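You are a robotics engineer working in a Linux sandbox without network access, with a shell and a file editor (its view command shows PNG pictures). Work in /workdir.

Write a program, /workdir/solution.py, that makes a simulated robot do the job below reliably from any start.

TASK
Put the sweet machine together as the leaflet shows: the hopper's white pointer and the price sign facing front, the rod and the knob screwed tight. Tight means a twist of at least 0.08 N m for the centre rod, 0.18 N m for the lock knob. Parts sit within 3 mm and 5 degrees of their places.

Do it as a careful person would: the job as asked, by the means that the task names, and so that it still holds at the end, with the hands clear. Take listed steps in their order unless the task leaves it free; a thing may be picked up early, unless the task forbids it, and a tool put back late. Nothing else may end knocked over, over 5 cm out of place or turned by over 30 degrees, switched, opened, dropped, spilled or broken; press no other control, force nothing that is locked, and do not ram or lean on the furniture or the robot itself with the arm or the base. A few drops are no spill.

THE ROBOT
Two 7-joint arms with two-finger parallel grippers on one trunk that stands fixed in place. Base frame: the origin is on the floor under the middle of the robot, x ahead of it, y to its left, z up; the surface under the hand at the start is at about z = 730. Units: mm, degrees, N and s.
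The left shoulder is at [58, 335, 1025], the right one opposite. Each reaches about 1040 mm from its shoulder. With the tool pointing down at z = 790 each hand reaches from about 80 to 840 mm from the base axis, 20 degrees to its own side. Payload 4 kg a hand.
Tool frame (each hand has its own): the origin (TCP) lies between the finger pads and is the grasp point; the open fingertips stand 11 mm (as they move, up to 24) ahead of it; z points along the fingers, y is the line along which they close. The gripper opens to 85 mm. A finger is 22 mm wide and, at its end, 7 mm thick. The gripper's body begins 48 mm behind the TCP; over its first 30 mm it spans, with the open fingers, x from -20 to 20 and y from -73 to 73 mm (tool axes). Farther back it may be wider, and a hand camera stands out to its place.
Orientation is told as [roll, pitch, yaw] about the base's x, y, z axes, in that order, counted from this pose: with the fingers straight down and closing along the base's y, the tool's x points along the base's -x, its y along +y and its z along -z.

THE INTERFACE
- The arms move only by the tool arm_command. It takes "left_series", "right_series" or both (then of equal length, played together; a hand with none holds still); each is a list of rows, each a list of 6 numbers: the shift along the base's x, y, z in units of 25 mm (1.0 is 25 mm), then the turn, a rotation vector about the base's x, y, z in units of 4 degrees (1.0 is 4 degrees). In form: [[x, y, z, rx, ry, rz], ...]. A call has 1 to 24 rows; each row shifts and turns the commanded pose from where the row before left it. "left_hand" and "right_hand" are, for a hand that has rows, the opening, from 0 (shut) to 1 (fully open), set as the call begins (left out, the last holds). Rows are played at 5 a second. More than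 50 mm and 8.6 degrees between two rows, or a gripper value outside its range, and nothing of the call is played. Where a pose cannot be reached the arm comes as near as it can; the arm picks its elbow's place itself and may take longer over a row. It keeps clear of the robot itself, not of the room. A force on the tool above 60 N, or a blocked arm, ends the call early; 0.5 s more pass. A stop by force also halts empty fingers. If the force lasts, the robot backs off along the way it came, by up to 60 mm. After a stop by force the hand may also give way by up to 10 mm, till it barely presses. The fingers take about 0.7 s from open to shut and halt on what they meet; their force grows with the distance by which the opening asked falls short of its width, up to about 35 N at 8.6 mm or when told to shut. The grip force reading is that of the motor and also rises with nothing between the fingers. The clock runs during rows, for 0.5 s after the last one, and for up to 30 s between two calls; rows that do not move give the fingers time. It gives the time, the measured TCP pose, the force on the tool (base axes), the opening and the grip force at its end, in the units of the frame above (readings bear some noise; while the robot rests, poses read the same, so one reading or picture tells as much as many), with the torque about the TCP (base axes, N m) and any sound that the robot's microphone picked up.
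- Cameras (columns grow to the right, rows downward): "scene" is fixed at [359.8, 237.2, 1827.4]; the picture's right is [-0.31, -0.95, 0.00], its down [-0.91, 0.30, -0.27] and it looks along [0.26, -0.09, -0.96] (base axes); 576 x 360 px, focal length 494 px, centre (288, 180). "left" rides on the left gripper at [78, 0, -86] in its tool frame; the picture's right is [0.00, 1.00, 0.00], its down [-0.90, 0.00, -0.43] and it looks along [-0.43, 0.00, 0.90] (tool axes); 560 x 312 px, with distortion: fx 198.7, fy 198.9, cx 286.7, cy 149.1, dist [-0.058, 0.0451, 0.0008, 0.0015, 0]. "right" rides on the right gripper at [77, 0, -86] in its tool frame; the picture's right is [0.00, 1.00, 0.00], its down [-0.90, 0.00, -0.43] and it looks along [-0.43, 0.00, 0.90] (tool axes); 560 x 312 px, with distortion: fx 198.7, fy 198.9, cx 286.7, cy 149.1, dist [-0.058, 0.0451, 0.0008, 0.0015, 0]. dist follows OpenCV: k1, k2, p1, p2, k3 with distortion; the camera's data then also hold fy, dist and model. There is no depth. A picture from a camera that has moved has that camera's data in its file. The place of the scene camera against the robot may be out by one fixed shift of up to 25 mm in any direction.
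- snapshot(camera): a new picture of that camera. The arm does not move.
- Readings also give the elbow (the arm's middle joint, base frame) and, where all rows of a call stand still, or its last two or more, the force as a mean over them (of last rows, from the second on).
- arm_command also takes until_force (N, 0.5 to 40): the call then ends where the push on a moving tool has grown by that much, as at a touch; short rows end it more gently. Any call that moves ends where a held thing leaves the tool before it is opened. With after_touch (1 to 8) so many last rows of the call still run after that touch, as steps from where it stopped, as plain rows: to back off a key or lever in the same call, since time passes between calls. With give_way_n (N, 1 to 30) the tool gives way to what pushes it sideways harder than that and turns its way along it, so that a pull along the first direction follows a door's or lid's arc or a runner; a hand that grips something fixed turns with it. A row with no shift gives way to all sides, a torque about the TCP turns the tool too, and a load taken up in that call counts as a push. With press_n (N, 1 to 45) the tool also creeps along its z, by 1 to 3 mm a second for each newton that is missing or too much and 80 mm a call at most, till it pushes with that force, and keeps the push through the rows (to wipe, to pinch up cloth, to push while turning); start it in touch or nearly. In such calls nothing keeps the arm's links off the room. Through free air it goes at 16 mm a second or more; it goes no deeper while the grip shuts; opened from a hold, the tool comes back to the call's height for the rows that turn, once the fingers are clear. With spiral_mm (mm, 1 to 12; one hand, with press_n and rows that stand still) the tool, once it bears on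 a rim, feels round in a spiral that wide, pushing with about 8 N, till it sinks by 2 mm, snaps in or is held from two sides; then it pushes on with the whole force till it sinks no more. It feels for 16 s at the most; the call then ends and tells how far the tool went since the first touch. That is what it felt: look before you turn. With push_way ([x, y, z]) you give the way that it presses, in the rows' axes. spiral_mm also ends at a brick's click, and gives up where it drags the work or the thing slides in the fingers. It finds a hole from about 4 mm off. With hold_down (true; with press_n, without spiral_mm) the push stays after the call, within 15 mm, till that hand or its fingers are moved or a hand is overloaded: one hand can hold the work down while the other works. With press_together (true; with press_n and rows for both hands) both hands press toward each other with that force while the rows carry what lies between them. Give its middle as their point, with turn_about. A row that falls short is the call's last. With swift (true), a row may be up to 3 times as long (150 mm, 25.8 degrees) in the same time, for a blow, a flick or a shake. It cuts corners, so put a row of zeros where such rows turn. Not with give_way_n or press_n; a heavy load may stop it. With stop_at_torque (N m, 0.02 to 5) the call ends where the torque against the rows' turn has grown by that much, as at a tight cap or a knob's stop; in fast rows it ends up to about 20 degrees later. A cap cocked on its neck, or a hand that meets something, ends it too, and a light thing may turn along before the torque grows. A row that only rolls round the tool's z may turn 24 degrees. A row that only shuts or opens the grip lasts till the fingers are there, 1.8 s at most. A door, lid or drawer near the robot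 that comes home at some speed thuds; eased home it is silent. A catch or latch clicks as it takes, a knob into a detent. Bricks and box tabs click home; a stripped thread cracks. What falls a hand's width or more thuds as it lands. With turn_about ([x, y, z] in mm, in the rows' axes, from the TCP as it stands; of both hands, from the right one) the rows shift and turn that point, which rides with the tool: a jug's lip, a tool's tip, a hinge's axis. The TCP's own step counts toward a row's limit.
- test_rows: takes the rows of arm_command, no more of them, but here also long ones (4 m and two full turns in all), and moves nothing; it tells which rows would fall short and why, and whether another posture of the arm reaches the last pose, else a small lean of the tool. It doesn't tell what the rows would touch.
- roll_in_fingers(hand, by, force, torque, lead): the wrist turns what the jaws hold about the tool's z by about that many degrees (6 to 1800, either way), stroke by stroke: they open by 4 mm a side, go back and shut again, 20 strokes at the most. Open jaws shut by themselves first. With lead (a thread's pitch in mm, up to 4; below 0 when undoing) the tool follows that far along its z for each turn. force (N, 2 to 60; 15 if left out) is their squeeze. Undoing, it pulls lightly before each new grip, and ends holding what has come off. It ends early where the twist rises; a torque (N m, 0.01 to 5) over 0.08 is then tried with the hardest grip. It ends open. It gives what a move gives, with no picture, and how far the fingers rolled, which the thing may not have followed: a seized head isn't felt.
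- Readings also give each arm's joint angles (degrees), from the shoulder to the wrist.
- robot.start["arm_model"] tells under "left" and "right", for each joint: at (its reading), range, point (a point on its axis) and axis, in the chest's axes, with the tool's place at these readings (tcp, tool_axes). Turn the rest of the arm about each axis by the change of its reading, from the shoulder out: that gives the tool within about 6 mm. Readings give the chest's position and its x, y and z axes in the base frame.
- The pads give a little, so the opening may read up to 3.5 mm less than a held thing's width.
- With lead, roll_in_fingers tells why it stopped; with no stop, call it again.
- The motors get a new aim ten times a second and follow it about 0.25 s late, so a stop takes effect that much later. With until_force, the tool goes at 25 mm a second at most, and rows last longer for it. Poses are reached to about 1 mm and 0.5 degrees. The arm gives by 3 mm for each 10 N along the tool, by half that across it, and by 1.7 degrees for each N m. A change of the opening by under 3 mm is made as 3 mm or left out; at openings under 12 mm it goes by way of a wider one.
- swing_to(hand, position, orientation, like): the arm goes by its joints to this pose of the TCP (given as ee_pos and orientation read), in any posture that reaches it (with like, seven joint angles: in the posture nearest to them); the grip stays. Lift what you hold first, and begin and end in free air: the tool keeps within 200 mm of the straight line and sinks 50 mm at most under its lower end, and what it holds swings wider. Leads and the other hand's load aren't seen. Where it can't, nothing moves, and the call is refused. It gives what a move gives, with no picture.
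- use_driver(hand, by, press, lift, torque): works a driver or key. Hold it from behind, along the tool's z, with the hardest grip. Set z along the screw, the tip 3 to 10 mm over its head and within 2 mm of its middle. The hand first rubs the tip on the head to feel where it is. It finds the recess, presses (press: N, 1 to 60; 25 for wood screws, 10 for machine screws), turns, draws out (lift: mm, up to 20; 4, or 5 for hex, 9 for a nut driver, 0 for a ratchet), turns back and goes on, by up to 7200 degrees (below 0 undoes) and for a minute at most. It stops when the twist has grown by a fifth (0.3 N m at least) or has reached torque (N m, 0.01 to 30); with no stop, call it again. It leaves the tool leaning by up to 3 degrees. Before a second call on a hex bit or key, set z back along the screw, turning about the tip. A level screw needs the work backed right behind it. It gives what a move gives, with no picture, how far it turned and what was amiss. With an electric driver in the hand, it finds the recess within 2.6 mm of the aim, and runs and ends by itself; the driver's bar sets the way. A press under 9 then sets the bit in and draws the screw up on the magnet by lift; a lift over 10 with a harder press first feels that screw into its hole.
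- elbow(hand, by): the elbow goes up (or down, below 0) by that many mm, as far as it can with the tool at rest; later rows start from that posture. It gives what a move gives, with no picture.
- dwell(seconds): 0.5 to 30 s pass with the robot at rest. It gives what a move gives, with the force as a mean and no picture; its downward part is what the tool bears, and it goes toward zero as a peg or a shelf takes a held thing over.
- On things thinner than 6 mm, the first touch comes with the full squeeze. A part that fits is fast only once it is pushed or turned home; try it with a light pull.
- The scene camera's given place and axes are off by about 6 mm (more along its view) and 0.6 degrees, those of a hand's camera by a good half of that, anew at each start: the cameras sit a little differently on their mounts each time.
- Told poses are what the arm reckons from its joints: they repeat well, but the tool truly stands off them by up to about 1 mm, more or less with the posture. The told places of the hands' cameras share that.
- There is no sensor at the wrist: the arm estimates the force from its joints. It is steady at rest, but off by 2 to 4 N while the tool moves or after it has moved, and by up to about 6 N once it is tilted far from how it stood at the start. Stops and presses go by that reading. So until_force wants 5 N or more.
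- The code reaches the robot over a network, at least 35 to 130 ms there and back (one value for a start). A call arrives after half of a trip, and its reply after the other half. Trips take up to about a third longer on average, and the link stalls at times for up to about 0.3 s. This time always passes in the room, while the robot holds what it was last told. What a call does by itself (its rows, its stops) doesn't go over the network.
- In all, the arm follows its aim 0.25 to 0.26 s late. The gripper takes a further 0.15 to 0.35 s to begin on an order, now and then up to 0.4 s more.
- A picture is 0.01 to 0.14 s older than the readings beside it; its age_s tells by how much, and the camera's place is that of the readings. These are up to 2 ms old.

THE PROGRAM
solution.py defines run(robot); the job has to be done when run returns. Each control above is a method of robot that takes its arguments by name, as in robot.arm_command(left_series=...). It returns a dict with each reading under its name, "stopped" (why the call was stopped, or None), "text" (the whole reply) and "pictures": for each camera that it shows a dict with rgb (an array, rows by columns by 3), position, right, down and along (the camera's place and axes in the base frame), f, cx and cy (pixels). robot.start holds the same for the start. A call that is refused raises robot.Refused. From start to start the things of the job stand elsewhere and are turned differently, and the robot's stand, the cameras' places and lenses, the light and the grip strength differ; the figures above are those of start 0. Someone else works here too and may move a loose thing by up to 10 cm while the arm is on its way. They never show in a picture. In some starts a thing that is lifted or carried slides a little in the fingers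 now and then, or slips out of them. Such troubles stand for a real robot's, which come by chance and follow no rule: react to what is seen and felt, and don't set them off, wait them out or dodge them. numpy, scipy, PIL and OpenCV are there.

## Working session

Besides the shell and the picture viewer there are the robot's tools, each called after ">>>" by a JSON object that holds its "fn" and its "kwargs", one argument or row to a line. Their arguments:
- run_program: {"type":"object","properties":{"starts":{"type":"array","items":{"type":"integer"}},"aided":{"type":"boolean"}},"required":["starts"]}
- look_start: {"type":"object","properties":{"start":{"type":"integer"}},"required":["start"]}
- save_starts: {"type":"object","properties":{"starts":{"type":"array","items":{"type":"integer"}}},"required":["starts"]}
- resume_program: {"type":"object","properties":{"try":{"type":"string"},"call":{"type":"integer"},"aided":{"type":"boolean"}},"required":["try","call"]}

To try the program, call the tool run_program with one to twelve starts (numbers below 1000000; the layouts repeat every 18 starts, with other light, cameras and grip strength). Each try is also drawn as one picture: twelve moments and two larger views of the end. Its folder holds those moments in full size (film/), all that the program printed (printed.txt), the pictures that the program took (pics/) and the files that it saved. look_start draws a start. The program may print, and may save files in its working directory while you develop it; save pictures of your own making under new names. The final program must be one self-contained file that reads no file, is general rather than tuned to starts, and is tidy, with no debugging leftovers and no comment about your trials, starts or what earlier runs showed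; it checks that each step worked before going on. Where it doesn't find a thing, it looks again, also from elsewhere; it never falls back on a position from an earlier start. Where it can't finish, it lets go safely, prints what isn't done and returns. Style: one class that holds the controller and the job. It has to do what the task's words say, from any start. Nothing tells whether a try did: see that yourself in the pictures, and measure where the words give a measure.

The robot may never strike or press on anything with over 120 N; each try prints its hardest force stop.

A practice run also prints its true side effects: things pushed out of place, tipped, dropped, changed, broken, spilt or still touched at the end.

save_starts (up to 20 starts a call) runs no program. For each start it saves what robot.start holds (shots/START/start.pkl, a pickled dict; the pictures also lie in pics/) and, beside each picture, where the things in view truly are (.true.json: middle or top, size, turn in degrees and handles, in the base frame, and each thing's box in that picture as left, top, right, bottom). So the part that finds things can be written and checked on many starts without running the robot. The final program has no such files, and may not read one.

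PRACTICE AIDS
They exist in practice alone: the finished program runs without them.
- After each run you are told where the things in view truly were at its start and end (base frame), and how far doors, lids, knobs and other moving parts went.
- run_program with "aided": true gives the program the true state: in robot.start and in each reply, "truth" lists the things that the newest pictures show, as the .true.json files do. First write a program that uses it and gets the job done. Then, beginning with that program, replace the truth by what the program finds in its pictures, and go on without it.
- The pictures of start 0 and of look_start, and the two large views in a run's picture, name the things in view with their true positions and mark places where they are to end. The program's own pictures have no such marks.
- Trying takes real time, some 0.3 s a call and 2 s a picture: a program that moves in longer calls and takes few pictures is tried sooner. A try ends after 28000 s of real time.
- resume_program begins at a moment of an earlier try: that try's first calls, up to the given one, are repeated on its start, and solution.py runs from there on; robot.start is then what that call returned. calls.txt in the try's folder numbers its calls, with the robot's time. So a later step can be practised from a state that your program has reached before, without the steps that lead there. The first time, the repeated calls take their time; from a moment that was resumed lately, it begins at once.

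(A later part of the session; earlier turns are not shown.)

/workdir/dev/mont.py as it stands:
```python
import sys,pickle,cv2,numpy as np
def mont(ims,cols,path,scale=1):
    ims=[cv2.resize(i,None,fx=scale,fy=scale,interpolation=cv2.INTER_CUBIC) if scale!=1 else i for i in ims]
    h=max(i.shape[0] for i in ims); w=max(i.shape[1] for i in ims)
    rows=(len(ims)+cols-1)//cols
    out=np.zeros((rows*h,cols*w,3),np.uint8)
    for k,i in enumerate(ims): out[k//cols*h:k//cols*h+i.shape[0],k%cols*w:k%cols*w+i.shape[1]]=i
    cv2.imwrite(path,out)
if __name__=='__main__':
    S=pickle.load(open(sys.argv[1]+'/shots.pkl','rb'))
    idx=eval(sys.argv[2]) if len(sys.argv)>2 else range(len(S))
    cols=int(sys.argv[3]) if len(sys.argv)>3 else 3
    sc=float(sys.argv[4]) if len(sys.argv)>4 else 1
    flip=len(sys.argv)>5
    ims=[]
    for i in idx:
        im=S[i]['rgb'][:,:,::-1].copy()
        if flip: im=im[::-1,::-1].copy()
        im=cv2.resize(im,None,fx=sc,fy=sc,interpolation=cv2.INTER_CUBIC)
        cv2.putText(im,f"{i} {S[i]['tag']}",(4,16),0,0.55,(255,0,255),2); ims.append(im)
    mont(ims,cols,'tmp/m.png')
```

```bash
cd /workdir; cat dev/d_parts.py dev/e_plan.py
```

```text
# ---------------------------------------------------------------- the parts
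# A part's frame stands as in the finished machine: z up from its underside, the front toward -y.

TABLE = 730.0
STANDOFF = 80.0
LIFT = 40.0
HOVER = 10.0
ALL_ROUND = range(0, 360, 15)


def base_solids():
    solids = [box(-55, 55, -106.5, 55.5, 0, 12), tube(0, 4, 10, 139), tube(0, 2.8, 139, 150),
              tube(25.3, 27.2, 10, 14, (0, -76.6)), box(58, 116.5, -62, -52, 0, 20), box(58, 116.5, -48.2, -38, 0, 20),
              box(58, 61.5, -52, -48.2, 0, 20), box(113.3, 116.5, -52, -48.2, 0, 20)]
    for side in (-1, 1):
        solids.append(box(side * 41, side * 46, -46.3, 46.3, 10, 95))
        for end in (-1, 1):
            solids += [box(side * 28.5, side * 41, end * 43.3, end * 46.3, 10, 95),
                       box(side * 33.2, side * 41, end * 38.7, end * 43.3, 10, 95),
                       box(side * 28.5, side * 41, end * 35.7, end * 38.7, 10, 95)]
    return solids


def block_solids():
    steps = [(-95, -82), (-78, -32), (-28, 18), (22, 35)]
    return [box(-40, 40, -95, 95, 0, 7), tube(9, 15, 7, 27, (0, 73))] + [box(-40, 40, a, b, 7, 18) for a, b in steps]


def plate(width, height):
    return box(-width / 2, width / 2, -1.5, 1.5, 0, height)


def grasps(point, width, leans, headings, bite=8.0, spare=10.0, ledge=0.0, sunk=True, cost=0.0):
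    """Ways to take a part. The fingers close along y, turned by a heading, and lean about that line.

    With sunk, the point's z is the lowest that the fingers get; else the pads reach past it by bite.
    ledge is the height over the table at which the machine stops the fingers.
    """
    found = []
    for lean, facing in itertools.product(leans, headings):
        depth = bite * np.cos(np.radians(lean)) + 11 * abs(np.sin(np.radians(lean)))
        centre = np.add(point, depth * UP * sunk)
        pose = turn("z", facing) @ shift(*centre) @ turn("y", lean) @ DOWN @ shift(z=bite - fingertip(width))
        found.append(Record(pose=pose, width=width, opening=min(width + 2 * spare, 85.0), lowest=centre[2] - depth,
                            ledge=ledge, cost=cost + (lean / 25) ** 2 * sunk))
    return found


def round_grasps(width, lowest, most=30, **more):
    return grasps((0, 0, lowest), width, range(-most, most + 1, 5), ALL_ROUND, **more)


def wall_grasps(inner, outer, lowest, most, **more):
    return [grasp for side in (-1, 1) for grasp in grasps(
        (0, side * (inner + outer - 1.4) / 2, lowest), outer - inner + 1.4, range(-most, most + 1, 5), ALL_ROUND, **more)]


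def edge_grasps(height):
    """A plate by its side edges: at its top to set it in, at its middle to turn it over."""
    return (grasps((0, 0, height - 17), 65, range(-40, 41, 5), (90, 270), ledge=95)
            + grasps((0, 0, height / 2), 65, [*range(-130, -44, 5), *range(45, 131, 5)], (90, 270),
                     bite=5, ledge=np.inf, sunk=False))


def part(solids, seat, entry, holds, turns=(0,), rests=(0,), glassy=False, screwed=False, flats=False):
    """seat is its place in the base's frame; entry how far over that it first meets the machine.

    turns are the turns about z that are as good as the seat, rests the tilts about x at which it lies still.
    """
    body = shape(solids, glassy=glassy)
    corners = np.vstack([solid.corners for solid in solids])
    middle = (body.low + body.high) / 2
    lying = []
    for tilt in rests:
        tilted = turn("x", tilt) @ shift(*-middle)
        lying.append(shift(z=TABLE - apply(tilted, corners)[:, 2].min()) @ tilted)
    return Record(body=body, seat=seat, entry=entry, grasps=holds, turns=turns, rests=lying, middle=middle,
                  screwed=screwed, flats=flats)


def catalogue():
    """The parts in the leaflet's order."""
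    hexagon = [(8.08 * np.cos(a), 8.08 * np.sin(a)) for a in np.radians(range(0, 360, 60))]
    thin = dict(bite=5, spare=7)
    spout = dict(bite=5, spare=6, ledge=50, sunk=False)
    return {
        "catch dish": part(
            [tube(0, 24, 0, 3), tube(21, 24, 3, 14)], shift(0, -76.6, 12), 4,
            round_grasps(48, 5.5, 15, bite=6, spare=7), ALL_ROUND),
        "coin box": part(
            [plate(65, 81), box(-26, 26, -31.5, -28.5, 0, 40), box(-26, -23, -28.5, -1.5, 0, 40),
             box(23, 26, -28.5, -1.5, 0, 40), box(-23, 23, -28.5, -1.5, 0, 3)], shift(0, 41, 12), 83,
            grasps((0, 0, 66), 65, range(-40, 41, 5), (90, 270), ledge=95)),
        "chute plate": part(
            [plate(65, 38), box(-13.5, 13.5, -24.5, -1.5, 19.5, 22), box(-13.5, 13.5, -24.5, -1.5, 33.5, 36),
             box(-13.5, -11, -24.5, -1.5, 22, 33.5), box(11, 13.5, -24.5, -1.5, 22, 33.5)], shift(0, -41, 12), 83,
            edge_grasps(38) + grasps((-16, 0, 28), 27, range(-130, -39, 5), (90,), **spout)
            + grasps((16, 0, 28), 27, range(40, 131, 5), (270,), **spout),
            rests=(40.3, -90)),
        "price sign": part(
            [plate(50, 62)], shift(87.4, -50.1, 8), 12,
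            grasps((0, 0, 44), 3, range(-30, 31, 5), (0, 180), bite=10)),
        "coin plate": part(
            [plate(65, 42), box(-16, 16, -15.5, -1.5, 16.7, 22.7)], shift(0, -41, 50), 45,
            edge_grasps(42), rests=(52.5, 126, 90)),
        "hopper": part(
            [tube(4.3, 10, 0, 6), box(-50, 50, -50, 50, 6, 12), tube(38, 42, 12, 41),
             prism([(-11, -50), (0, -64), (11, -50)], 6, 12)], shift(z=89), 61,
            wall_grasps(38, 42, 20, 30, spare=7)),
        "dosing wheel": part(
            [tube(4.3, 36, 0, 10.7), tube(4.3, 11, 10.7, 22)], shift(z=101), 49,
            round_grasps(22, 12, 35, bite=6, spare=7), (0, 120, 240)),
        "stirrer": part(
            [tube(4.3, 11, 0, 16), box(-33, -10, -2, 2, 0, 4.4), box(10, 33, -2, 2, 0, 4.4),
             box(-2, 2, -33, -10, 0, 4.4), box(-2, 2, 10, 33, 0, 4.4)], shift(z=123), 27,
            round_grasps(22, 5.5, bite=6, spare=7), (0, 90, 180, 270)),
        "large ring": part(
            [tube(43, 50, 0, 16)], shift(z=101), 49, wall_grasps(43, 50, 8, 15, ledge=131, **thin), ALL_ROUND),
        "centre rod": part(
            [prism(hexagon, 0, 72.5), tube(0, 2.8, 72.5, 105)], shift(z=140.5), 10,
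            grasps((0, 0, 45), 14, range(-30, 31, 5), range(0, 360, 60), bite=14, spare=8), ALL_ROUND, screwed=True, flats=True),
        "globe": part(
            [tube(43, 46.5, 0, 12), lathe([(43, 12), (46.5, 12), (56, 28), (52, 28)]),
             lathe([(52, 28), (56, 28), (59, 42), (55, 42)]), lathe([(55, 42), (59, 42), (56, 60), (52, 60)]),
             lathe([(52, 60), (56, 60), (46, 80), (33, 80)]), tube(33, 37.5, 80, 95)], shift(z=116.7), 129,
            round_grasps(75, 83, 20), ALL_ROUND, glassy=True),
        "small ring": part(
            [tube(38.2, 44, 0, 14)], shift(z=200), 46, wall_grasps(38.2, 44, 6.5, 20, ledge=212, **thin), ALL_ROUND),
        "domed lid": part(
            [tube(3.5, 30, 0, 6), lathe([(3.5, 6), (44, 6), (44, 8.6), (15.6, 17), (3.5, 17)]),
             tube(3.5, 15.6, 17, 27)], shift(z=207.5), 38, round_grasps(31.2, 18, bite=6, spare=7), ALL_ROUND),
        "lock knob": part(
            [tube(0, 14.8, 0, 20)], shift(z=235), 10.5, round_grasps(29.6, 3, 40, spare=7), ALL_ROUND, screwed=True),
    }


# ---------------------------------------------------------------- reaching and planning

HANDS = ("left", "right")


def make_arm(model, chest):
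    shoulder, elbow, wrist = np.array(model["point"])[[1, 3, 5]]
    return Record(shoulder=shoulder + chest, upper=norm(elbow - shoulder), fore=norm(wrist - elbow),
                  hand=norm(np.array(model["tcp"]) - wrist),
                  roll_sign=-np.sign(np.dot(model["axis"][6], model["tool_axes"][2])))


def posture(arm, poses):
    """With the elbow up: the wrist's distance from the shoulder, its bearing, its bend and the hand's roll."""
    pointing = poses[..., :3, 2]
    span = poses[..., :3, 3] - arm.hand * pointing - arm.shoulder
    reach = norm(span)
    along = np.minimum((reach ** 2 + arm.upper ** 2 - arm.fore ** 2) / (2 * reach), arm.upper)[..., None]
    above = np.cross(unit(span), unit(np.cross(UP, span)))
    forearm = unit(span - along * unit(span) - np.sqrt(arm.upper ** 2 - along ** 2) * above)
    hinge = np.cross(forearm, pointing)
    bend = np.arctan2(norm(hinge), (forearm * pointing).sum(-1))
    roll = np.arctan2((poses[..., :3, 0] * hinge).sum(-1), -(poses[..., :3, 1] * hinge).sum(-1))
    return reach, np.degrees(np.arctan2(span[..., 1], span[..., 0])), np.degrees(bend), np.degrees(roll)


def strain(arm, poses, rolling=True):
    """How near the poses are to the arm's limits: 0 at ease, infinite out of reach."""
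    reach, bearing, bend, roll = posture(arm, poses)
    total = 0.0
    for value, easy, limit in ((reach, 680, 727), (-reach, -330, -270), (bend, 95, 114), (-bend, -30, -12),
                               (np.abs(roll) * rolling, 125, 166), (np.abs(bearing), 80, 110)):
        share = np.maximum(value - easy, 0) / (limit - easy)
        total = total + np.where(share > 1, np.inf, 2 * share ** 2)
    return total


def within_reach(arm, pose, reach=715.0):
    """The pose, drawn level toward the shoulder as far as the arm needs."""
    span = pose[:3, 3] - arm.hand * pose[:3, 2] - arm.shoulder
    excess = norm(span[:2]) - np.sqrt(max(reach ** 2 - span[2] ** 2, 0))
    return shift(*-unit(span[:2]) * max(excess, 0)) @ pose


def to_coordinates(arm, pose, roll=None):
    """Position, lean and turn of the tool, the turn counted as the last joint makes it."""
    _, bearing, _, usual = posture(arm, pose)
    lean = unit(np.cross(-UP, pose[:3, 2]))[:2] * np.degrees(np.arccos(np.clip(-pose[2, 2], -1, 1)))
    wound = bearing + 180 + (usual if roll is None else roll)
    facing = heading(-(twist([0, 0, 0, *-lean, 0]) @ pose)[:2, 0])
    return np.r_[pose[:3, 3], lean, wound + wrap(facing - wound)]


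def from_coordinates(values):
    return twist([*values[:5], 0]) @ turn("z", values[5]) @ DOWN


def sweep(corners, step=40.0, angle=8.0):
    """Poses along the straight lines between coordinates."""
    poses = []
    for a, b in zip(corners, corners[1:]):
        count = int(np.ceil(max(norm((b - a)[:3]) / step, norm((b - a)[3:]) / angle)))
        poses += [from_coordinates(a + (b - a) * (k + 1) / count) for k in range(count)]
    return poses


def room(bodies, obstacles, enough=20.0):
    """The least gap between any of the placed bodies and the obstacles or the table."""
    gap = enough
    for body, pose in bodies:
        points = apply(pose, body.points)
        low, high = points.min(0), points.max(0)
        gap = min(gap, low[2] - TABLE)
        for other, where in obstacles:
            centre = apply(where, (other.low + other.high) / 2)
            if norm(centre - np.clip(centre, low, high)) < norm(other.high - other.low) / 2 + gap:
                gap = clearance(body, pose, other, where, gap)
    return gap


def route(arm, start, roll, end, load, obstacles):
    """A way of the tool from start to end that keeps its load, (body, pose in the tool), clear."""
    first, last = to_coordinates(arm, start, roll), to_coordinates(arm, end)

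    def gap_at(pose):
        return room([(body, pose @ offset) for body, offset in load], obstacles, 30.0)

    at_ends = gap_at(start), gap_at(end)
    best = None
    for detour, height in itertools.product((0, 150), range(0, 401, 50)):
        corners = [first]
        for share, values in ((0, first), (0.5, (first + last) / 2), (1, last)):
            raised = np.r_[values[0] - detour * (share == 0.5), values[1], max(values[2], TABLE + height), values[3:]]
            raised[:3] = within_reach(arm, from_coordinates(raised), 722)[:3, 3]
            corners.append(raised)
        corners.append(last)
        poses = sweep(corners, 15.0, 6.0)
        if not poses:
            return []
        if np.isinf(strain(arm, np.array(poses), rolling=False)).any():
            continue
        worst = np.inf
        for pose in poses:
            wanted = min(25.0, *(gap - 1 + max(norm((pose - there)[:2, 3]) - 5, 0) / 3
                                 for gap, there in zip(at_ends, (start, end))))
            worst = min(worst, gap_at(pose) - wanted)
            if worst < -15:
                break
        if worst >= 0:
            return sweep(corners)
        if worst >= -15 and (best is None or worst > best[0]):
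            best = worst, corners
    return sweep(best[1]) if best else None


def cheapest_chain(taking, leaving, goals, legs=3):
    """The cheapest carries from place 0 to a goal, as (from, way, to); costs are by place and way."""
    arrival = np.r_[0.0, np.full(len(taking) - 1, np.inf)]
    steps, best = [], (np.inf, None, None)
    for leg in range(legs):
        holding = arrival[:, None] + taking
        options = holding.min(0) + leaving + 6.0
        arrival = options.min(1)
        steps.append((holding.argmin(0), options.argmin(1)))
        goal = goals[arrival[goals].argmin()]
        if arrival[goal] < best[0]:
            best = arrival[goal], leg, goal
        if best[0] < 6.0 * (leg + 2):
            break
    if best[1] is None:
        return None
    chain, place = [], best[2]
    for sources, ways in steps[best[1]::-1]:
        chain.insert(0, (sources[ways[place]], ways[place], place))
        place = chain[0][0]
    return chain


def plan(arms, part, pose, seat, spots, obstacles, hands=HANDS):
    """The first carry of the best plan that brings the part to its seat, if need be by way of free spots."""
    ways = [(hand, grasp) for hand in hands for grasp in part.grasps]
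    facings = ALL_ROUND if len(part.turns) < len(ALL_ROUND) else (0,)
    places = [pose] + [seat @ turn("z", angle) for angle in part.turns]
    goals = np.arange(1, len(places))
    places += [shift(*spot) @ turn("z", angle) @ rest for spot in spots for angle in facings for rest in part.rests[:2]]
    tools = np.array(places)[:, None] @ np.array([grasp.pose for _, grasp in ways])
    drops = np.array([max(grasp.ledge + 1.5 - part.seat[2, 3] - grasp.lowest, 0) for _, grasp in ways])
    tools[goals, :, 2, 3] += np.minimum(drops, part.entry)
    canted = np.array([shift(z=abs(angle) / 3) @ tools[0] @ turn("x", angle) for angle in (0, -8, 8)])
    costs = np.where([way[0] == "left" for way in ways], *(strain(arms[hand], canted) for hand in HANDS))
    cants = (costs + [[0], [9], [9]]).argmin(0)
    tools[0] = canted[cants, range(len(ways))]
    raised, drawn_back = tools.copy(), tools @ shift(z=-STANDOFF)
    raised[..., 2, 3] += LIFT
    raised[goals, :, 2, 3] += part.entry + HOVER - LIFT - np.minimum(drops, part.entry)
    leaning = np.degrees(np.arccos(np.clip(-tools[..., 2, 2], -1, 1)))
    leaving = np.where(leaning > 54, np.inf, (leaning / 25) ** 2 + (leaning / 38) ** 6)
    taking = np.zeros_like(leaving)
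    for hand in hands:
        own = np.array([way[0] == hand for way in ways])
        leaving[:, own] += np.maximum(strain(arms[hand], tools[:, own]), strain(arms[hand], raised[:, own]))
        taking[:, own] = strain(arms[hand], drawn_back[:, own]) / 2
    taking += leaving
    if part.screwed:
        for (angle, most), hand in itertools.product(((-65, 4), (-35, np.inf), (35, np.inf), (65, 4)), hands):
            own = np.ix_(goals, [way[0] == hand for way in ways])
            turned = shift(z=6) @ about(seat[:3, 3], angle) @ tools[own]
            leaving[own] += np.minimum(strain(arms[hand], turned) / 2, most)
    taking[0] += 9 * (cants > 0)
    taking[goals], leaving[0] = np.inf, np.inf
    leaving[goals] += np.where(np.isinf(drops), np.inf, [grasp.cost for _, grasp in ways])
    same = np.unique(np.round(tools[..., :3, 1:] @ [100, 37, 1] + 0.123, 1).reshape(-1, 3), axis=0,
                     return_inverse=True)[1].reshape(taking.shape)
    checked = set()
    while chain := cheapest_chain(taking, leaving, goals):
        fresh = [(place, way) for source, way, target in chain for place in (source, target)
                 if same[place, way] not in checked]
        if not fresh:
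            _, way, target = chain[0]
            return Record(hand=ways[way][0], grasp=ways[way][1], approach=inverse(pose) @ tools[0, way],
                          target=places[target], final=target in goals, drop=drops[way] if target in goals else 0.0,
                          legs=len(chain))
        place, way = fresh[0]
        grasp, tool = ways[way][1], tools[place, way]
        bodies = [(gripper_shape(round(grasp.opening)), there) for there in (tool, raised[place, way])]
        bodies += [(gripper_shape(round(grasp.width)), tool), (gripper_shape(85), drawn_back[place, way]),
                   (gripper_shape(round(grasp.opening)), tool @ shift(z=-30))]
        gap = room(bodies, obstacles, 8.0)
        twins = same == same[place, way]
        checked.add(same[place, way])
        for costs in (taking, leaving):
            costs[twins] += np.inf if gap < 1 else 3 * (1 - gap / 8) ** 2
    return None
```

```bash
cd /workdir; cat dev/g_ctl.py dev/x_phys.py dev/x_run.py dev/tools.py dev/build.sh
```

```text
# ---------------------------------------------------------------- the robot and the job

CAMERA = np.array([77.5, 0.0, -86.0])
SIGHT = unit([-0.31, 0.0, 0.95])
THREAD = 6 * 360
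PITCH = 1.0


class Trouble(Exception):
    """A step did not work."""


class Assembler:
    def __init__(self, robot):
        self.robot = robot
        self.state = dict(robot.start)
        self.arms = {hand: make_arm(robot.start["arm_model"][hand], robot.start["chest position"]) for hand in HANDS}
        self.aims = {hand: self.tool(hand) for hand in HANDS}
        self.cameras = {hand: Record(error=np.zeros(7)) for hand in HANDS}
        self.parts = catalogue()
        self.bodies = {name: part.body for name, part in self.parts.items()}
        self.bodies.update(base=shape(base_solids()), block=shape(block_solids()))
        self.poses = {}
        self.seated = {}
        self.held = None
        self.working = None

    # ------------------------------------------------------------ moving

    def call(self, control, **arguments):
        reply = getattr(self.robot, control)(**arguments)
        self.state.update(reply)
        return reply

    def tool(self, hand):
        pose = shift(*self.state[hand + "_ee_pos"])
        pose[:3, :3] = Rotation.from_euler("xyz", self.state[hand + "_orientation"], degrees=True).as_matrix()
        return pose @ DOWN

    def opening(self, hand):
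        return self.state[hand + "_opening"]

    def play(self, hand, poses, opening=None, **options):
        """Takes the tool through the poses; gives why it stopped early, if it did."""
        rows = [(difference(a, b) / [25, 25, 25, 4, 4, 4]).tolist() for a, b in zip([self.aims[hand]] + poses, poses)]
        if opening is not None:
            options[hand + "_hand"] = float(np.clip(opening / 85, 0, 1))
        size = int(np.ceil(len(rows) / np.ceil(len(rows) / 24))) if rows else 1
        for first in range(0, len(rows), size):
            reply = self.call("arm_command", **{hand + "_series": rows[first:first + size]}, **options)
            self.aims[hand] = poses[min(first + size, len(rows)) - 1]
            if reply["stopped"] or "press_n" in options:
                self.aims[hand] = self.tool(hand)
                return reply["stopped"]
            if any("out of reach" in key for key in reply):
                self.aims[hand] = self.tool(hand)
                return "fell short"
        return None

    def glide(self, hand, target, step=30.0, angle=6.0, **options):
        start = self.aims[hand]
        change = difference(start, target)
        count = max(1, int(np.ceil(max(norm(change[:3]) / step, norm(change[3:]) / angle))))
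        poses = []
        for share in np.arange(1, count + 1) / count:
            pose = twist(change * share)
            pose[:3, :3] = pose[:3, :3] @ start[:3, :3]
            poses.append(shift(*start[:3, 3]) @ pose)
        return self.play(hand, poses, **options)

    def rest(self, hand):
        """Lets the arm come to rest and counts further moves from where it truly stands."""
        self.call("dwell", seconds=0.5)
        self.aims[hand] = self.tool(hand)

    def settle(self, hand, target, within=0.4):
        """Brings the tool onto a near target in free air, as exactly as it goes."""
        for _ in range(4):
            error = difference(self.tool(hand), target)
            if norm(error[:3]) < within and norm(error[3:]) < within:
                return
            self.glide(hand, target, step=10)
            self.rest(hand)

    def grip(self, hand, opening):
        self.play(hand, [self.aims[hand]], opening)
        return self.opening(hand)

    def obstacles(self, without=None):
        return [(self.bodies[name], self.pose_of(name)) for name in [*self.poses, *self.seated] if name != without]

    def pose_of(self, name):
        return self.poses["base"] @ self.seated[name] if name in self.seated else self.poses[name]

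    def travel(self, hand, target, opening=None):
        """Goes to the target through free air, with the other arm out of the way."""
        if self.working not in (None, hand):
            self.park(self.working)
        self.working = hand
        for attempt in range(3):
            load = [(gripper_shape(round(self.opening(hand))), np.eye(4))]
            if self.held and self.held.hand == hand:
                load.append((self.bodies[self.held.name], self.held.offset))
            roll = self.state[hand + "_joint angles"][6] * self.arms[hand].roll_sign
            poses = route(self.arms[hand], self.aims[hand], roll, target, load, self.obstacles())
            if poses is None:
                raise Trouble("no free way for the " + hand + " hand")
            stop = self.play(hand, poses + [target], opening)
            if stop not in (None, "fell short"):
                raise Trouble(stop)
            if stop or abs(self.state[hand + "_joint angles"][2]) > 40:
                self.call("elbow", hand=hand, by=200)
            if stop is None:
                return
            self.aims[hand] = self.tool(hand)
        raise Trouble("the " + hand + " hand does not get there")

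    def park(self, hand):
        self.working = None
        side = np.sign(self.arms[hand].shoulder[1])
        self.travel(hand, shift(420, side * 520, TABLE + 330) @ turn("z", 180 + side * 27) @ DOWN, 85)
        self.working = None

    # ------------------------------------------------------------ looking

    def look(self, hand):
        self.rest(hand)
        view = make_view(self.call("snapshot", camera=hand)["pictures"][hand], self.cameras[hand])
        view.tool, view.gripper = self.tool(hand), gripper_shape(round(self.opening(hand)))
        return view

    def viewpoints(self, hand, point, span):
        """Free tool poses that show the point from about that far, one for each side, the easiest first."""
        found, obstacles = [], self.obstacles()
        for facing in range(0, 360, 30):
            poses = np.array([shift(*point) @ turn("z", facing) @ turn("y", lean) @ DOWN
                              @ shift(*-(CAMERA + (span + more) * SIGHT))
                              for more in (0, 40, 80) for lean in range(-20, 51, 10)])
            leaning = np.degrees(np.arccos(np.clip(-poses[:, 2, 2], -1, 1)))
            costs = strain(self.arms[hand], poses) + (leaning / 30) ** 2 + np.repeat([0, 1, 2], 8)
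            for cost, pose in sorted(zip(costs, poses), key=lambda pair: pair[0]):
                if np.isfinite(cost) and room([(gripper_shape(85), pose)], obstacles, 30.0) >= 30:
                    found.append(Record(cost=cost, pose=pose, facing=facing))
                    break
        return sorted(found, key=lambda viewpoint: viewpoint.cost)

    def free_spots(self, name):
        """Places on the table, among where the parts lay, with room for this part."""
        grid = np.array(list(itertools.product(range(250, 850, 15), range(-600, 600, 15), [TABLE + 4])), float)
        grid = grid[[cv2.pointPolygonTest(self.table, point[:2], True) > 10 for point in grid]]
        body = self.bodies[name]
        free = np.min([distance(other.solids, apply(inverse(pose), grid)) for other, pose in self.obstacles(name)], 0)
        free -= norm((body.high - body.low)[:2]) / 2
        spots = []
        for _ in range(4):
            best = np.argmax(np.minimum(free, 70) - norm(grid[:, :2] - [500, -50]) / 20)
            if free[best] < 20:
                break
            spots.append(grid[best, :2])
            free[norm(grid - grid[best]) < 120] = -np.inf
        return spots

    def swing_of(self, hand, axis):
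        """The turns about the axis, from the tool's pose, between which the hand can go; a multiple of 60 apart."""
        tool, load, obstacles = self.tool(hand), gripper_shape(50), self.obstacles()
        ends = []
        for way in (-10, 10):
            angle = 0
            while abs(angle) < 300:
                pose = about(axis, angle + way) @ tool
                if strain(self.arms[hand], pose) > 2.6 or room([(load, shift(z=8) @ pose)], obstacles, 5.0) < 3:
                    break
                angle += way
            ends.append(angle)
        stroke = min((ends[1] - ends[0]) // 60 * 60, 240)
        if not stroke:
            raise Trouble("no room to turn")
        first = np.clip(stroke / 2, ends[0] + stroke, ends[1])
        return first, first - stroke

    def turn_hand(self, hand, start, axis, angles, sink=0.0, step=8.0, **options):
        """Turns the tool, from its start pose, between two angles about the upright axis."""
        count = max(1, int(np.ceil(abs(angles[1] - angles[0]) / step)))
        return self.play(hand, [shift(z=-sink * share) @ about(axis, angles[0] + (angles[1] - angles[0]) * share) @ start
                                for share in np.arange(1, count + 1) / count], **options)

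    def screw(self, hand):
        """Turns the held part down its thread, stroke by stroke, till it stands fast in the fingers."""
        part, start, width = self.parts[self.held.name], self.tool(hand), self.opening(hand)
        axis = (start @ self.held.offset)[:3, 3]
        first, last = self.swing_of(hand, axis)
        angle, turned, twists = 0, 0, []
        while turned < THREAD + 1400:
            if angle == last:
                self.grip(hand, width + 12)
                self.turn_hand(hand, start, axis, (last, first), step=20, swift=True)
                self.rest(hand)
                self.settle(hand, about(axis, first) @ start, 1.0)
                self.grip(hand, 0)
                angle = first
            step = min(angle - last, 20 if turned > THREAD - 600 else 120)
            sink = step / 360 * PITCH * (turned < THREAD + 180)
            jammed = self.turn_hand(hand, start, axis, (angle, angle - step), sink, stop_at_torque=0.7)
            if jammed and turned < THREAD - 360:
                raise Trouble("it jams on its thread")
            start, angle, turned = shift(z=-sink) @ start, angle - step, turned + step
            if turned > THREAD - 600:
                twists.append(self.state[hand + "_moment"][2])
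            spread = part.flats and turned > THREAD - 360 and self.opening(hand) > width + 0.8
            slipping = turned > THREAD + 420 and np.mean(twists[-12:]) > np.mean(twists[:12]) + 0.1
            if jammed or spread or slipping:
                return
        raise Trouble("it does not get tight")


import pickle, os, time
LOG=open('log.txt','w',buffering=1)
def log(*a): print(*a,file=LOG)
class Dev(Assembler):
    def __init__(s, robot):
        s.fails=0; s.ncall=0; s.T={}
        if 'arm_model' not in robot.start: robot.start['arm_model']=pickle.load(open('/workdir/shots/0/start.pkl','rb'))['arm_model']
        if 'left_ee_pos' not in robot.start: robot.start.update(robot.dwell(seconds=0.5))
        Assembler.__init__(s,robot)
        s.take_truth(robot.start)
    def take_truth(s,r):
        for t in r.get('truth') or []: s.T[{'sweet machine base':'base','parts block':'block'}.get(t['name'],t['name'])]=t
    def call(s,control,**a):
        r=Assembler.call(s,control,**a); s.ncall+=1
        if control=='snapshot': s.take_truth(r)
        h=a.get('hand') or a.get('camera') or ('left' if 'left_series' in a else 'right')
        extra={k:v for k,v in r.items() if not k.startswith(('left_','right_','chest')) and k not in('text','pictures','truth','t','stopped','taken') and 'joints allow' not in k}
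        opts={k:v for k,v in a.items() if not k.endswith('series')}
        if control not in('snapshot','dwell'):
            log(f"   #{s.ncall} t={s.state['t']} {control} n={len(a.get(h+'_series',[]))} {opts} -> {s.state[h+'_ee_pos']} F{s.state[h+'_contact_force']} M{s.state[h+'_moment']} o={s.state[h+'_opening']} q={[int(x) for x in s.state[h+'_joint angles']]} {(r['stopped'] or '')[:90]} {({k:v for k,v in extra.items() if not k.startswith('stop')}) or ''}")
        s.reply=r
        return r
    def look(s,hand,tag=''):
        v=Assembler.look(s,hand)
        pic=dict(s.reply['pictures'][hand]); pic.update(cam=hand,tag=tag,truth=s.reply.get('truth'),state={k:v for k,v in s.state.items() if k not in('pictures','text','truth','arm_model')},
            poses=dict(s.poses),seated=dict(s.seated),held=s.held and dict(vars(s.held),grasp=None),call=s.ncall)
        s.keep(pic)
        return v
    def keep(s,pic):
        with open('shots.pkl','ab') as f: pickle.dump(pic,f)
    def tpose(s,n):
        t=s.T[n]; b=s.bodies[n]; tilt=t['tilt']
        if n=='chute plate' and tilt==90: tilt=-90
        return shift(*t['centre'])@turn('z',t['yaw'])@turn('x',tilt)@shift(*-(b.low+b.high)/2)
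    def rel(s,n):
        t=s.T[n]; p=s.parts[n]; B=s.poses['base']
        return f"{n}: off {np.round(apply(inverse(B@p.seat),t['centre'])-p.middle,1)} yaw {wrap(t['yaw']-heading(B[:2,0])):.0f} tilt {t['tilt']}"
    def begin(s):
        for n in s.bodies: s.poses[n]=s.tpose(n)
        s.bodies['leaflet']=shape([prism([(0,0),(193,0),(140,265)],-210,210,np.array([[1,0,0,0],[0,0,1,0],[0,1,0,0],[0,0,0,1.]]))],spacing=10)
        s.poses['leaflet']=shift(s.poses['base'][0,3]+100,s.poses['base'][1,3]+20,730)
        s.table=cv2.convexHull(np.array([s.poses[n][:2,3] for n in s.parts],np.float32))
        for h in HANDS:
            pic=dict(s.robot.start['pictures'][h]); pic.update(cam=h,tag='start',truth=s.robot.start.get('truth'),state={k:v for k,v in s.state.items() if k not in('pictures','text','truth','arm_model')}); s.keep(pic)
        s.park('right')
        for h in HANDS:
            sg=1 if h=='left' else -1
            for x,y in((520,440),(700,330),(480,220),(660,90),(480,-40))[:5]:
                s.travel(h,within_reach(s.arms[h],shift(x,sg*y-60*(sg<0),TABLE)@turn('z',90*sg)@turn('y',18)@DOWN@shift(*-(CAMERA+430*SIGHT)))); s.look(h,'survey')
            vs=s.viewpoints(h,apply(s.poses['base'],[20,-25,40]),260); chosen=[vs[0]]
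            for _ in range(3): chosen.append(max(vs,key=lambda v:min(abs(wrap(v.facing-c.facing)) for c in chosen)-8*v.cost))
            chosen.sort(key=lambda v:to_coordinates(s.arms[h],v.pose)[5])
            for v in chosen: s.travel(h,v.pose); s.look(h,'cal')
    def carry(s,name):
        p=s.parts[name]
        r=plan(s.arms,p,s.poses[name],s.poses['base']@p.seat,s.free_spots(name),s.obstacles(name))
        if r is None: raise Trouble('no plan')
        h,g=r.hand,r.grasp
        log('PLAN',name,h,'legs',r.legs,'drop',r.drop,'call',s.ncall)
        s.travel(h,s.poses[name]@r.approach@shift(z=-STANDOFF),85)
        s.look(h,'hover '+name); old=s.poses[name]
        for n in list(s.poses):
            if n in s.T and n not in('base','leaflet') and norm(s.tpose(n)[:3,3]-s.poses[n][:3,3])>8: print('MOVED',n,'while going for',name,np.round(s.poses[n][:3,3]),np.round(s.tpose(n)[:3,3]),round(wrap(s.T[n]['yaw']-heading(s.poses[n][:2,0])))); s.poses[n]=s.tpose(n)
        if s.poses[name] is not old: return
        s.poses[name]=s.tpose(name)
        if p.turns is ALL_ROUND and name!='centre rod': s.poses[name]=shift(*s.poses[name][:3,3])@turn('z',s.yaw0)
        at=s.poses[name]@r.approach
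        s.grip(h,g.opening); s.glide(h,at@shift(z=-25)); s.rest(h)
        s.glide(h,at,step=5,until_force=10)
        s.rest(h); s.settle(h,at,0.7)
        if abs(s.grip(h,0)-g.width)>4: raise Trouble('grip')
        s.held=Record(name=name,hand=h,offset=inverse(g.pose),grasp=g); del s.poses[name]
        s.glide(h,shift(z=LIFT)@at,step=10)
        s.look(h,'lifted '+name); log('  inhand truth',s.T[name]['centre'],s.T[name]['yaw'],s.T[name]['tilt'],'expected',np.round(apply(s.tool(h)@s.held.offset,p.middle),1))
        rise=p.entry if r.final else 20
        goal=r.target@g.pose
        s.travel(h,shift(z=rise+HOVER)@goal)
        s.look(h,'over '+name)
        if s.opening(h)<g.width-4: log('LOST',name,s.T[name]); raise Trouble('lost')
        err=np.array(s.T[name]['centre'])-apply(s.tool(h)@s.held.offset,p.middle); log('  err',np.round(err,1),s.T[name]['yaw'],s.T[name]['tilt'],'want yaw',round(heading(r.target[:2,0])))
        goal=shift(*-err)@goal
        if r.final: s.insert(h,name,goal,r.drop)
        else: s.glide(h,shift(z=6)@goal,step=10); s.glide(h,shift(z=-2)@goal,step=1,until_force=6)
        if r.final and p.screwed: s.look(h,'on '+name); log('  on',s.rel(name)); s.screw(h)
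        s.grip(h,g.opening); s.held=None
        if r.final: s.glide(h,shift(z=max(rise-r.drop,25)+HOVER)@s.aims[h],step=15); s.seated[name]=inverse(s.poses['base'])@r.target
        else: s.glide(h,s.aims[h]@shift(z=-50),step=15); s.poses[name]=r.target
        s.look(h,'after '+name)
        if r.final and (norm(apply(inverse(s.poses['base']@p.seat),s.T[name]['centre'])-p.middle)>2.5 or s.T[name]['tilt']>3): print('BAD',s.rel(name))
        if norm(err)>2: print('slid',name,np.round(err,1))
        s.poses['base']=s.tpose('base')
        if r.final: log('  RESULT',s.rel(name),'base',s.T['base']['centre'],s.T['base']['yaw'])
        else: log('  staged',s.T[name]['centre'],s.T[name]['yaw'],s.T[name]['tilt'],'want',np.round(apply(r.target,p.middle),1),round(heading(r.target[:2,0])))
        return r.final
    def insert(s,h,name,goal,drop):
        p=s.parts[name]; end=shift(z=drop)@goal
        s.settle(h,shift(z=p.entry+4)@goal)
        if name in('centre rod','lock knob'):
            for k in range(3):
                s.glide(h,end,step=1,until_force=6); left=s.tool(h)[2,3]-end[2,3]; log('  left',left)
                if left<p.entry-2: return
                s.play(h,[s.aims[h]]*2,press_n=8,spiral_mm=3,push_way=[0,0,-1]); end[:2,3]=s.aims[h][:2,3]
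            raise Trouble('stuck')
        for k in range(4):
            stop=s.glide(h,shift(z=-2*(drop==0))@end,step=2.5,until_force=7)
            left=s.tool(h)[2,3]-end[2,3]; log('  left',round(left,1))
            if left<2.5: return
            s.look(h,'stuck '+name); log('  stuck',s.rel(name))
            s.play(h,[s.aims[h]]*2,press_n=9,spiral_mm=3,push_way=[0,0,-1])
            end[:2,3]=s.aims[h][:2,3]
        raise Trouble('stuck')
    def save(s):
        pickle.dump({k:getattr(s,k) for k in('poses','seated','aims','working','table','cameras','T','ncall','held')}|{'leaflet':s.bodies['leaflet'],'arms':s.arms},open(f'state{s.ncall}.pkl','wb')); log('SAVED',s.ncall)
    def restore(s,path):
        d=pickle.load(open(path,'rb')); s.bodies['leaflet']=d.pop('leaflet'); vars(s).update(d)
    def job(s,names):
        for name in names:
            while name not in s.seated:
                s.yaw0=heading(s.poses[name][:2,0])
                try: s.carry(name)
                except Trouble as e:
                    h=s.working; print('TROUBLE',name,str(e)[:150],s.ncall); log('TROUBLE',name,e); s.fails+=1
                    if s.fails>4: return
                    s.aims[h]=s.tool(h); s.look(h,'trouble '+name); s.grip(h,min(85,s.opening(h)+15)); s.held=None
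                    s.glide(h,shift(z=max(0,1040-s.aims[h][2,3])/2)@s.aims[h]); s.grip(h,85); s.look(h,'trouble '+name)
                    s.park(h); s.take_truth(s.robot.snapshot(camera='scene'))
                    t=s.T[name]; print('   now',t['centre'],t['yaw'],t['tilt']); s.poses[name]=s.tpose(name)
                    if not any(abs(s.poses[name][2,2]-q[2,2])<0.1 and abs(apply(s.poses[name],s.parts[name].middle)[2]-apply(q,s.parts[name].middle)[2])<9 for q in s.parts[name].rests): return
        pass


def run(robot):
    np.set_printoptions(suppress=True); cv2.setNumThreads(1)
    d=Dev(robot); d.begin(); d.job(list(d.parts)); print('seated',len(d.seated),'cpu',round(time.process_time()))
import pickle,sys,os
sys.path.insert(0,'/workdir/dev')
from mont import mont
def load(*names):
    for n in names: exec(compile(open(f'/workdir/dev/{n}.py').read(),n,'exec'),globals())
load('a_geom','b_vision')
def tool_pose(state,h):
    T=shift(*state[h+'_ee_pos']); T[:3,:3]=Rotation.from_euler('xyz',state[h+'_orientation'],degrees=True).as_matrix(); return T@DOWN
def shots(run):
    S=[]
    with open(f'/workdir/runs/{run}/shots.pkl','rb') as f:
        while True:
            try: x=pickle.load(f)
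            except EOFError: return S
            S+=x if isinstance(x,list) else [x]
def views(run,cams=None,only=None):
    S=shots(run)
    cams=cams if cams is not None else {h:Record(error=np.zeros(7)) for h in('left','right','scene')}
    V=[]
    for s in S:
        if only and not s['tag'].startswith(only): continue
        v=make_view(s,cams[s['cam']]); v.tag=s['tag']; v.truth={t['name']:t for t in s['truth'] or []}; v.hand=s['cam']; v.state=s['state']; v.shot=s
        if s['cam']!='scene':
            v.tool=tool_pose(s['state'],s['cam']); v.opening=s['state'][s['cam']+'_opening']
            if 'gripper_shape' in globals(): v.gripper=gripper_shape(round(v.opening))
        V.append(v)
    return V,cams
def overlay(v,items,sc=4,pad=12,crop=True,gamma=0.75,size=None):
    px=[project(v,apply(p,visible_edges(v,b,p,bl)[0])) for b,p,bl in items]
    allp=np.vstack(px)
    im=(255*(v.rgb[:,:,::-1]/255)**gamma).astype(np.uint8)
    lo=np.zeros(2,int); hi=np.array(im.shape[1::-1])
    if crop and len(allp):
        lo=np.maximum(allp.min(0)-pad,0).astype(int); hi=np.minimum(allp.max(0)+pad,hi).astype(int)
    if size: sc=size/(hi-lo).max()
    im=cv2.resize(im[lo[1]:hi[1],lo[0]:hi[0]],None,fx=sc,fy=sc,interpolation=cv2.INTER_CUBIC)
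    cols=[(0,255,0),(255,0,255),(255,255,0),(0,165,255),(255,0,0),(0,0,255)]
    for k,P in enumerate(px):
        for p in ((P-lo+0.5)*sc-0.5): cv2.circle(im,(int(p[0]*8),int(p[1]*8)),8,cols[k%6],-1,cv2.LINE_AA,3)
    return im
def ortho(v,T,xr,yr,res=4,grid=10,gamma=0.75):
    X,Y=np.meshgrid(np.arange(xr[0],xr[1],1/res),np.arange(yr[1],yr[0],-1/res))
    px=project(v,apply(T,np.stack([X,Y,0*X],-1))).astype('f4')
    im=cv2.remap(v.rgb[:,:,::-1].copy(),px,None,cv2.INTER_CUBIC)
    im=(255*(np.clip(im,0,255)/255)**gamma).astype(np.uint8)
    if grid:
        for x in range(int(np.ceil(xr[0]/grid))*grid,int(xr[1]),grid):
            cv2.putText(im,str(x),(int((x-xr[0])*res)-8,10),0,0.33,(255,0,0),1)
            for y in range(int(np.ceil(yr[0]/grid))*grid,int(yr[1]),grid):
                cv2.drawMarker(im,(int((x-xr[0])*res),int((yr[1]-y)*res)),(0,255,0),cv2.MARKER_CROSS,5)
        for y in range(int(np.ceil(yr[0]/grid))*grid,int(yr[1]),grid): cv2.putText(im,str(y),(0,int((yr[1]-y)*res)+4),0,0.33,(255,0,0),1)
    return im
#!/bin/bash
cd /workdir/dev; cat a_geom.py b_vision.py c_grip.py d_parts.py e_plan.py g_ctl.py "$@" > ../solution.py
```

```bash
cd /workdir; cat dev/mont.py tmp/m.py tmp/t.py tmp/p.py; ls runs | tail -40; ls runs/016_start0 runs/016_start0/pics | head -30; cat shots/0/pics/000_scene.true.json 2>/dev/null | head -60
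```

```text
import sys,pickle,cv2,numpy as np
def mont(ims,cols,path,scale=1):
    ims=[cv2.resize(i,None,fx=scale,fy=scale,interpolation=cv2.INTER_CUBIC) if scale!=1 else i for i in ims]
    h=max(i.shape[0] for i in ims); w=max(i.shape[1] for i in ims)
    rows=(len(ims)+cols-1)//cols
    out=np.zeros((rows*h,cols*w,3),np.uint8)
    for k,i in enumerate(ims): out[k//cols*h:k//cols*h+i.shape[0],k%cols*w:k%cols*w+i.shape[1]]=i
    cv2.imwrite(path,out)
if __name__=='__main__':
    S=pickle.load(open(sys.argv[1]+'/shots.pkl','rb'))
    idx=eval(sys.argv[2]) if len(sys.argv)>2 else range(len(S))
    cols=int(sys.argv[3]) if len(sys.argv)>3 else 3
    sc=float(sys.argv[4]) if len(sys.argv)>4 else 1
    flip=len(sys.argv)>5
    ims=[]
    for i in idx:
        im=S[i]['rgb'][:,:,::-1].copy()
        if flip: im=im[::-1,::-1].copy()
        im=cv2.resize(im,None,fx=sc,fy=sc,interpolation=cv2.INTER_CUBIC)
        cv2.putText(im,f"{i} {S[i]['tag']}",(4,16),0,0.55,(255,0,255),2); ims.append(im)
    mont(ims,cols,'tmp/m.png')
import sys; sys.path.insert(0,'dev'); import tools; from tools import *
ims=[]
for a in sys.argv[1:]:
    run,pat,sl=(a.split('/')+[':'])[:3]
    L=[(i,s) for i,s in enumerate(shots(run)) if any(s['tag'].startswith(p) for p in pat.split(','))]
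    for i,s in eval('L['+sl+']'):
        im=s['rgb'][:,:,::-1].copy(); cv2.putText(im,f"{run[4:]} {i} {s['tag']}",(3,12),0,0.45,(0,255,255),1); ims.append(im)
mont(ims,3,'tmp/m.png')
import json,collections
T=collections.defaultdict(dict)
keys=set()
for s in range(18):
    for c in ['scene','left','right']:
        for t in json.load(open(f'shots/{s}/pics/000_{c}.true.json'))['things']:
            T[t['name']][s]=t; keys|=set(t)
print(keys)
for n in T:
    print(n, set(tuple(t['size']) for t in T[n].values()))
    print('  '+'; '.join(f"{s}:{int(t['centre'][0])},{int(t['centre'][1])},{int(t['centre'][2])} y{int(t['yaw'])}"+(f" T{t['tilt']}" if t['tilt'] else '') for s,t in sorted(T[n].items())))
import sys,json,time; sys.path.insert(0,'dev'); import tools; tools.load('c_grip','d_parts','e_plan'); from tools import *
PARTS=catalogue()
BASE=shape(base_solids()); BLOCK=shape(block_solids())
def tpose(t,mid):
    tilt=t['tilt']
    if t['name']=='chute plate' and tilt==90: tilt=-90
    if t['name']=='chute plate' and tilt==38: tilt=40.3
    return shift(*t['centre'])@turn('z',t['yaw'])@turn('x',tilt)@shift(*-mid)
def truth(s):
    T={}
    for c in ['scene','left','right']:
        for t in json.load(open(f'shots/{s}/pics/000_{c}.true.json'))['things']: T[t['name']]=t
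    return T
from scipy.spatial import Delaunay
for s in (eval(sys.argv[1]) if len(sys.argv)>1 else range(18)):
    T=truth(s); st=pickle.load(open(f'shots/{s}/start.pkl','rb'))
    arms={h:make_arm(st['arm_model'][h],st['chest position']) for h in('left','right')}
    B=tpose(T['sweet machine base'],(BASE.low+BASE.high)/2); K=tpose(T['parts block'],(BLOCK.low+BLOCK.high)/2)
    poses={n:tpose(T[n],p.middle) for n,p in PARTS.items()}
    hull=Delaunay([q[:2,3] for q in poses.values()])
    print('start',s,np.round(B[:2,3]),T['sweet machine base']['yaw'])
    for n,p in PARTS.items():
        for leg in range(4):
            obs=[(BASE,B),(BLOCK,K)]+[(PARTS[m].body,q) for m,q in poses.items() if m!=n]
            G=np.array([(x,y,TABLE+5) for x in range(300,800,15) for y in range(-550,450,15)],float); G=G[hull.find_simplex(G[:,:2])>=0]
            free=np.min([distance(b.solids,apply(inverse(q),G)) for b,q in obs],0)-norm((p.body.high-p.body.low)[:2])/2
            spots=[]
            for _ in range(4):
                i=np.argmax(np.minimum(free,70)-norm(G[:,:2]-[480,-100])/20)
                if free[i]<20: break
                spots.append(G[i,:2]); free[norm(G-G[i])<120]=0
            t0=time.time(); r=plan(arms,p,poses[n],B@p.seat,spots,obs); dt=time.time()-t0
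            if r is None: print('  ',n,'NO PLAN',round(dt,1)); break
            a=poses[n]@r.grasp.pose; b=shift(z=r.drop)@r.target@r.grasp.pose
            f=lambda x:(round(np.degrees(np.arccos(min(1,-x[2,2])))),*[int(v) for v in np.array(posture(arms[r.hand],x))[[0,2,3]]])
            if r.legs>1 or leg>0 or f(a)[0]>0 or f(b)[0]>0 or dt>3: print('  ',n,r.hand,'legs',r.legs,f(a),f(b),'drop',round(r.drop),np.round(r.target[:2,3]),round(dt,1))
            poses[n]=r.target
            if r.final: break
        poses[n]=B@p.seat
002_start1
003_start15
004_start12
005_start11
006_start4
007_start2
008_start7
009_start1
010_start1
011_start1
012_start1
013_start1
014_start1
015_start0
015_start13
015_start16
015_start3
015_start5
015_start9
016_start0
016_start11
016_start13
016_start16
016_start17
016_start2
016_start3
016_start4
016_start5
016_start7
016_start8
016_start9
runs/016_start0:
calls.txt
film
film.png
log.txt
pics
printed.txt
shots.pkl
solution.py

runs/016_start0/pics:
000_left.json
000_left.png
000_right.json
000_right.png
000_scene.json
000_scene.png
006_left.json
006_left.png
010_left.json
010_left.png
013_left.json
013_left.png
017_left.json
017_left.png
020_left.json
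020_left.png
024_left.json
024_left.png
028_left.json
{"time_s": 0.0, "things": [{"name": "sweet machine base", "centre": [665.0, 99.0, 805.0], "size": [172.0, 162.0, 150.0], "yaw": -173.0, "tilt": 0, "foot_top_z": [730.0, 880.0], "box": [254, 120, 338, 216]}, {"name": "coin box", "centre": [800.0, -325.0, 770.0], "size": [65.0, 33.0, 81.0], "yaw": 51.0, "tilt": 0, "foot_top_z": [730.0, 811.0], "box": [433, 54, 470, 81]}, {"name": "catch dish", "centre": [462.0, -103.0, 737.0], "size": [48.0, 48.0, 14.0], "yaw": 47.0, "tilt": 0, "foot_top_z": [730.0, 744.0], "box": [406, 218, 430, 241]}, {"name": "chute plate", "centre": [505.0, -3.0, 739.0], "size": [65.0, 26.0, 38.0], "yaw": 178.0, "tilt": 38, "foot_top_z": [716.0, 762.0], "box": [360, 210, 382, 239]}, {"name": "coin plate", "centre": [541.0, -70.0, 739.0], "size": [65.0, 17.0, 42.0], "yaw": -162.0, "tilt": 126, "foot_top_z": [719.0, 758.0], "box": [374, 185, 406, 219]}, {"name": "price sign", "centre": [611.0, -301.0, 768.0], "size": [50.0, 3.0, 62.0], "yaw": -112.0, "tilt": 0, "foot_top_z": [737.0, 799.0], "box": [461, 132, 493, 142]}, {"name": "hopper", "centre": [788.0, 460.0, 750.0], "size": [100.0, 114.0, 41.0], "yaw": 103.0, "tilt": 0, "foot_top_z": [730.0, 771.0], "box": [106, 148, 165, 207]}, {"name": "dosing wheel", "centre": [874.0, -175.0, 741.0], "size": [72.0, 72.0, 22.0], "yaw": -170.0, "tilt": 0, "foot_top_z": [730.0, 752.0], "box": [364, 48, 394, 77]}, {"name": "stirrer", "centre": [486.0, 104.0, 738.0], "size": [66.0, 66.0, 16.0], "yaw": 128.0, "tilt": 0, "foot_top_z": [730.0, 746.0], "box": [313, 237, 339, 263]}, {"name": "large ring", "centre": [589.0, 474.0, 738.0], "size": [100.0, 100.0, 16.0], "yaw": -148.0, "tilt": 0, "foot_top_z": [730.0, 746.0], "box": [126, 239, 141, 277]}, {"name": "globe",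 "centre": [710.0, 311.0, 777.0], "size": [118.0, 118.0, 95.0], "yaw": 10.0, "tilt": 0, "foot_top_z": [730.0, 825.0], "box": [177, 155, 231, 208]}, {"name": "small ring", "centre": [549.0, 319.0, 737.0], "size": [88.0, 88.0, 14.0], "yaw": -121.0, "tilt": 0, "foot_top_z": [730.0, 744.0]}, {"name": "domed lid", "centre": [659.0, -102.0, 743.0], "size": [88.0, 88.0, 27.0], "yaw": -94.0, "tilt": 0, "foot_top_z": [730.0, 757.0], "box": [365, 132, 404, 169]}, {"name": "centre rod", "centre": [660.0, -321.0, 789.0], "size": [16.0, 14.0, 105.0], "yaw": -112.0, "tilt": 0, "foot_top_z": [737.0, 842.0], "box": [470, 101, 489, 121]}, {"name": "lock knob", "centre": [571.0, -26.0, 740.0], "size": [30.0, 30.0, 20.0], "yaw": -78.0, "tilt": 0, "foot_top_z": [730.0, 750.0], "box": [360, 188, 375, 202]}, {"name": "parts block", "centre": [593.0, -293.0, 743.0], "size": [80.0, 190.0, 27.0], "yaw": -112.0, "tilt": 0, "foot_top_z": [730.0, 757.0], "box": [452, 112, 490, 187]}]}
```

View /workdir/start0/pics/000_scene.png

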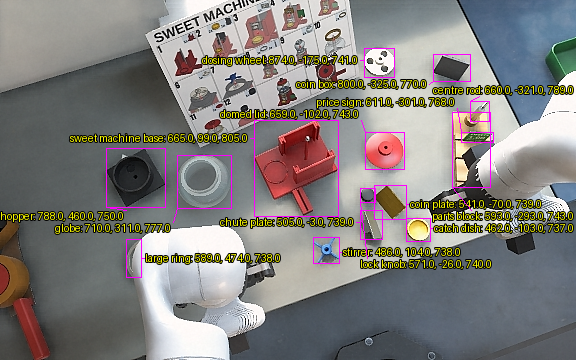

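```bash
cd /workdir; export OMP_NUM_THREADS=1; python tmp/m.py "016_start0/survey,start/:"; cp tmp/m.png tmp/m1.png; python tmp/m.py "016_start9/survey,start/:"
```

```text
(no output)
```

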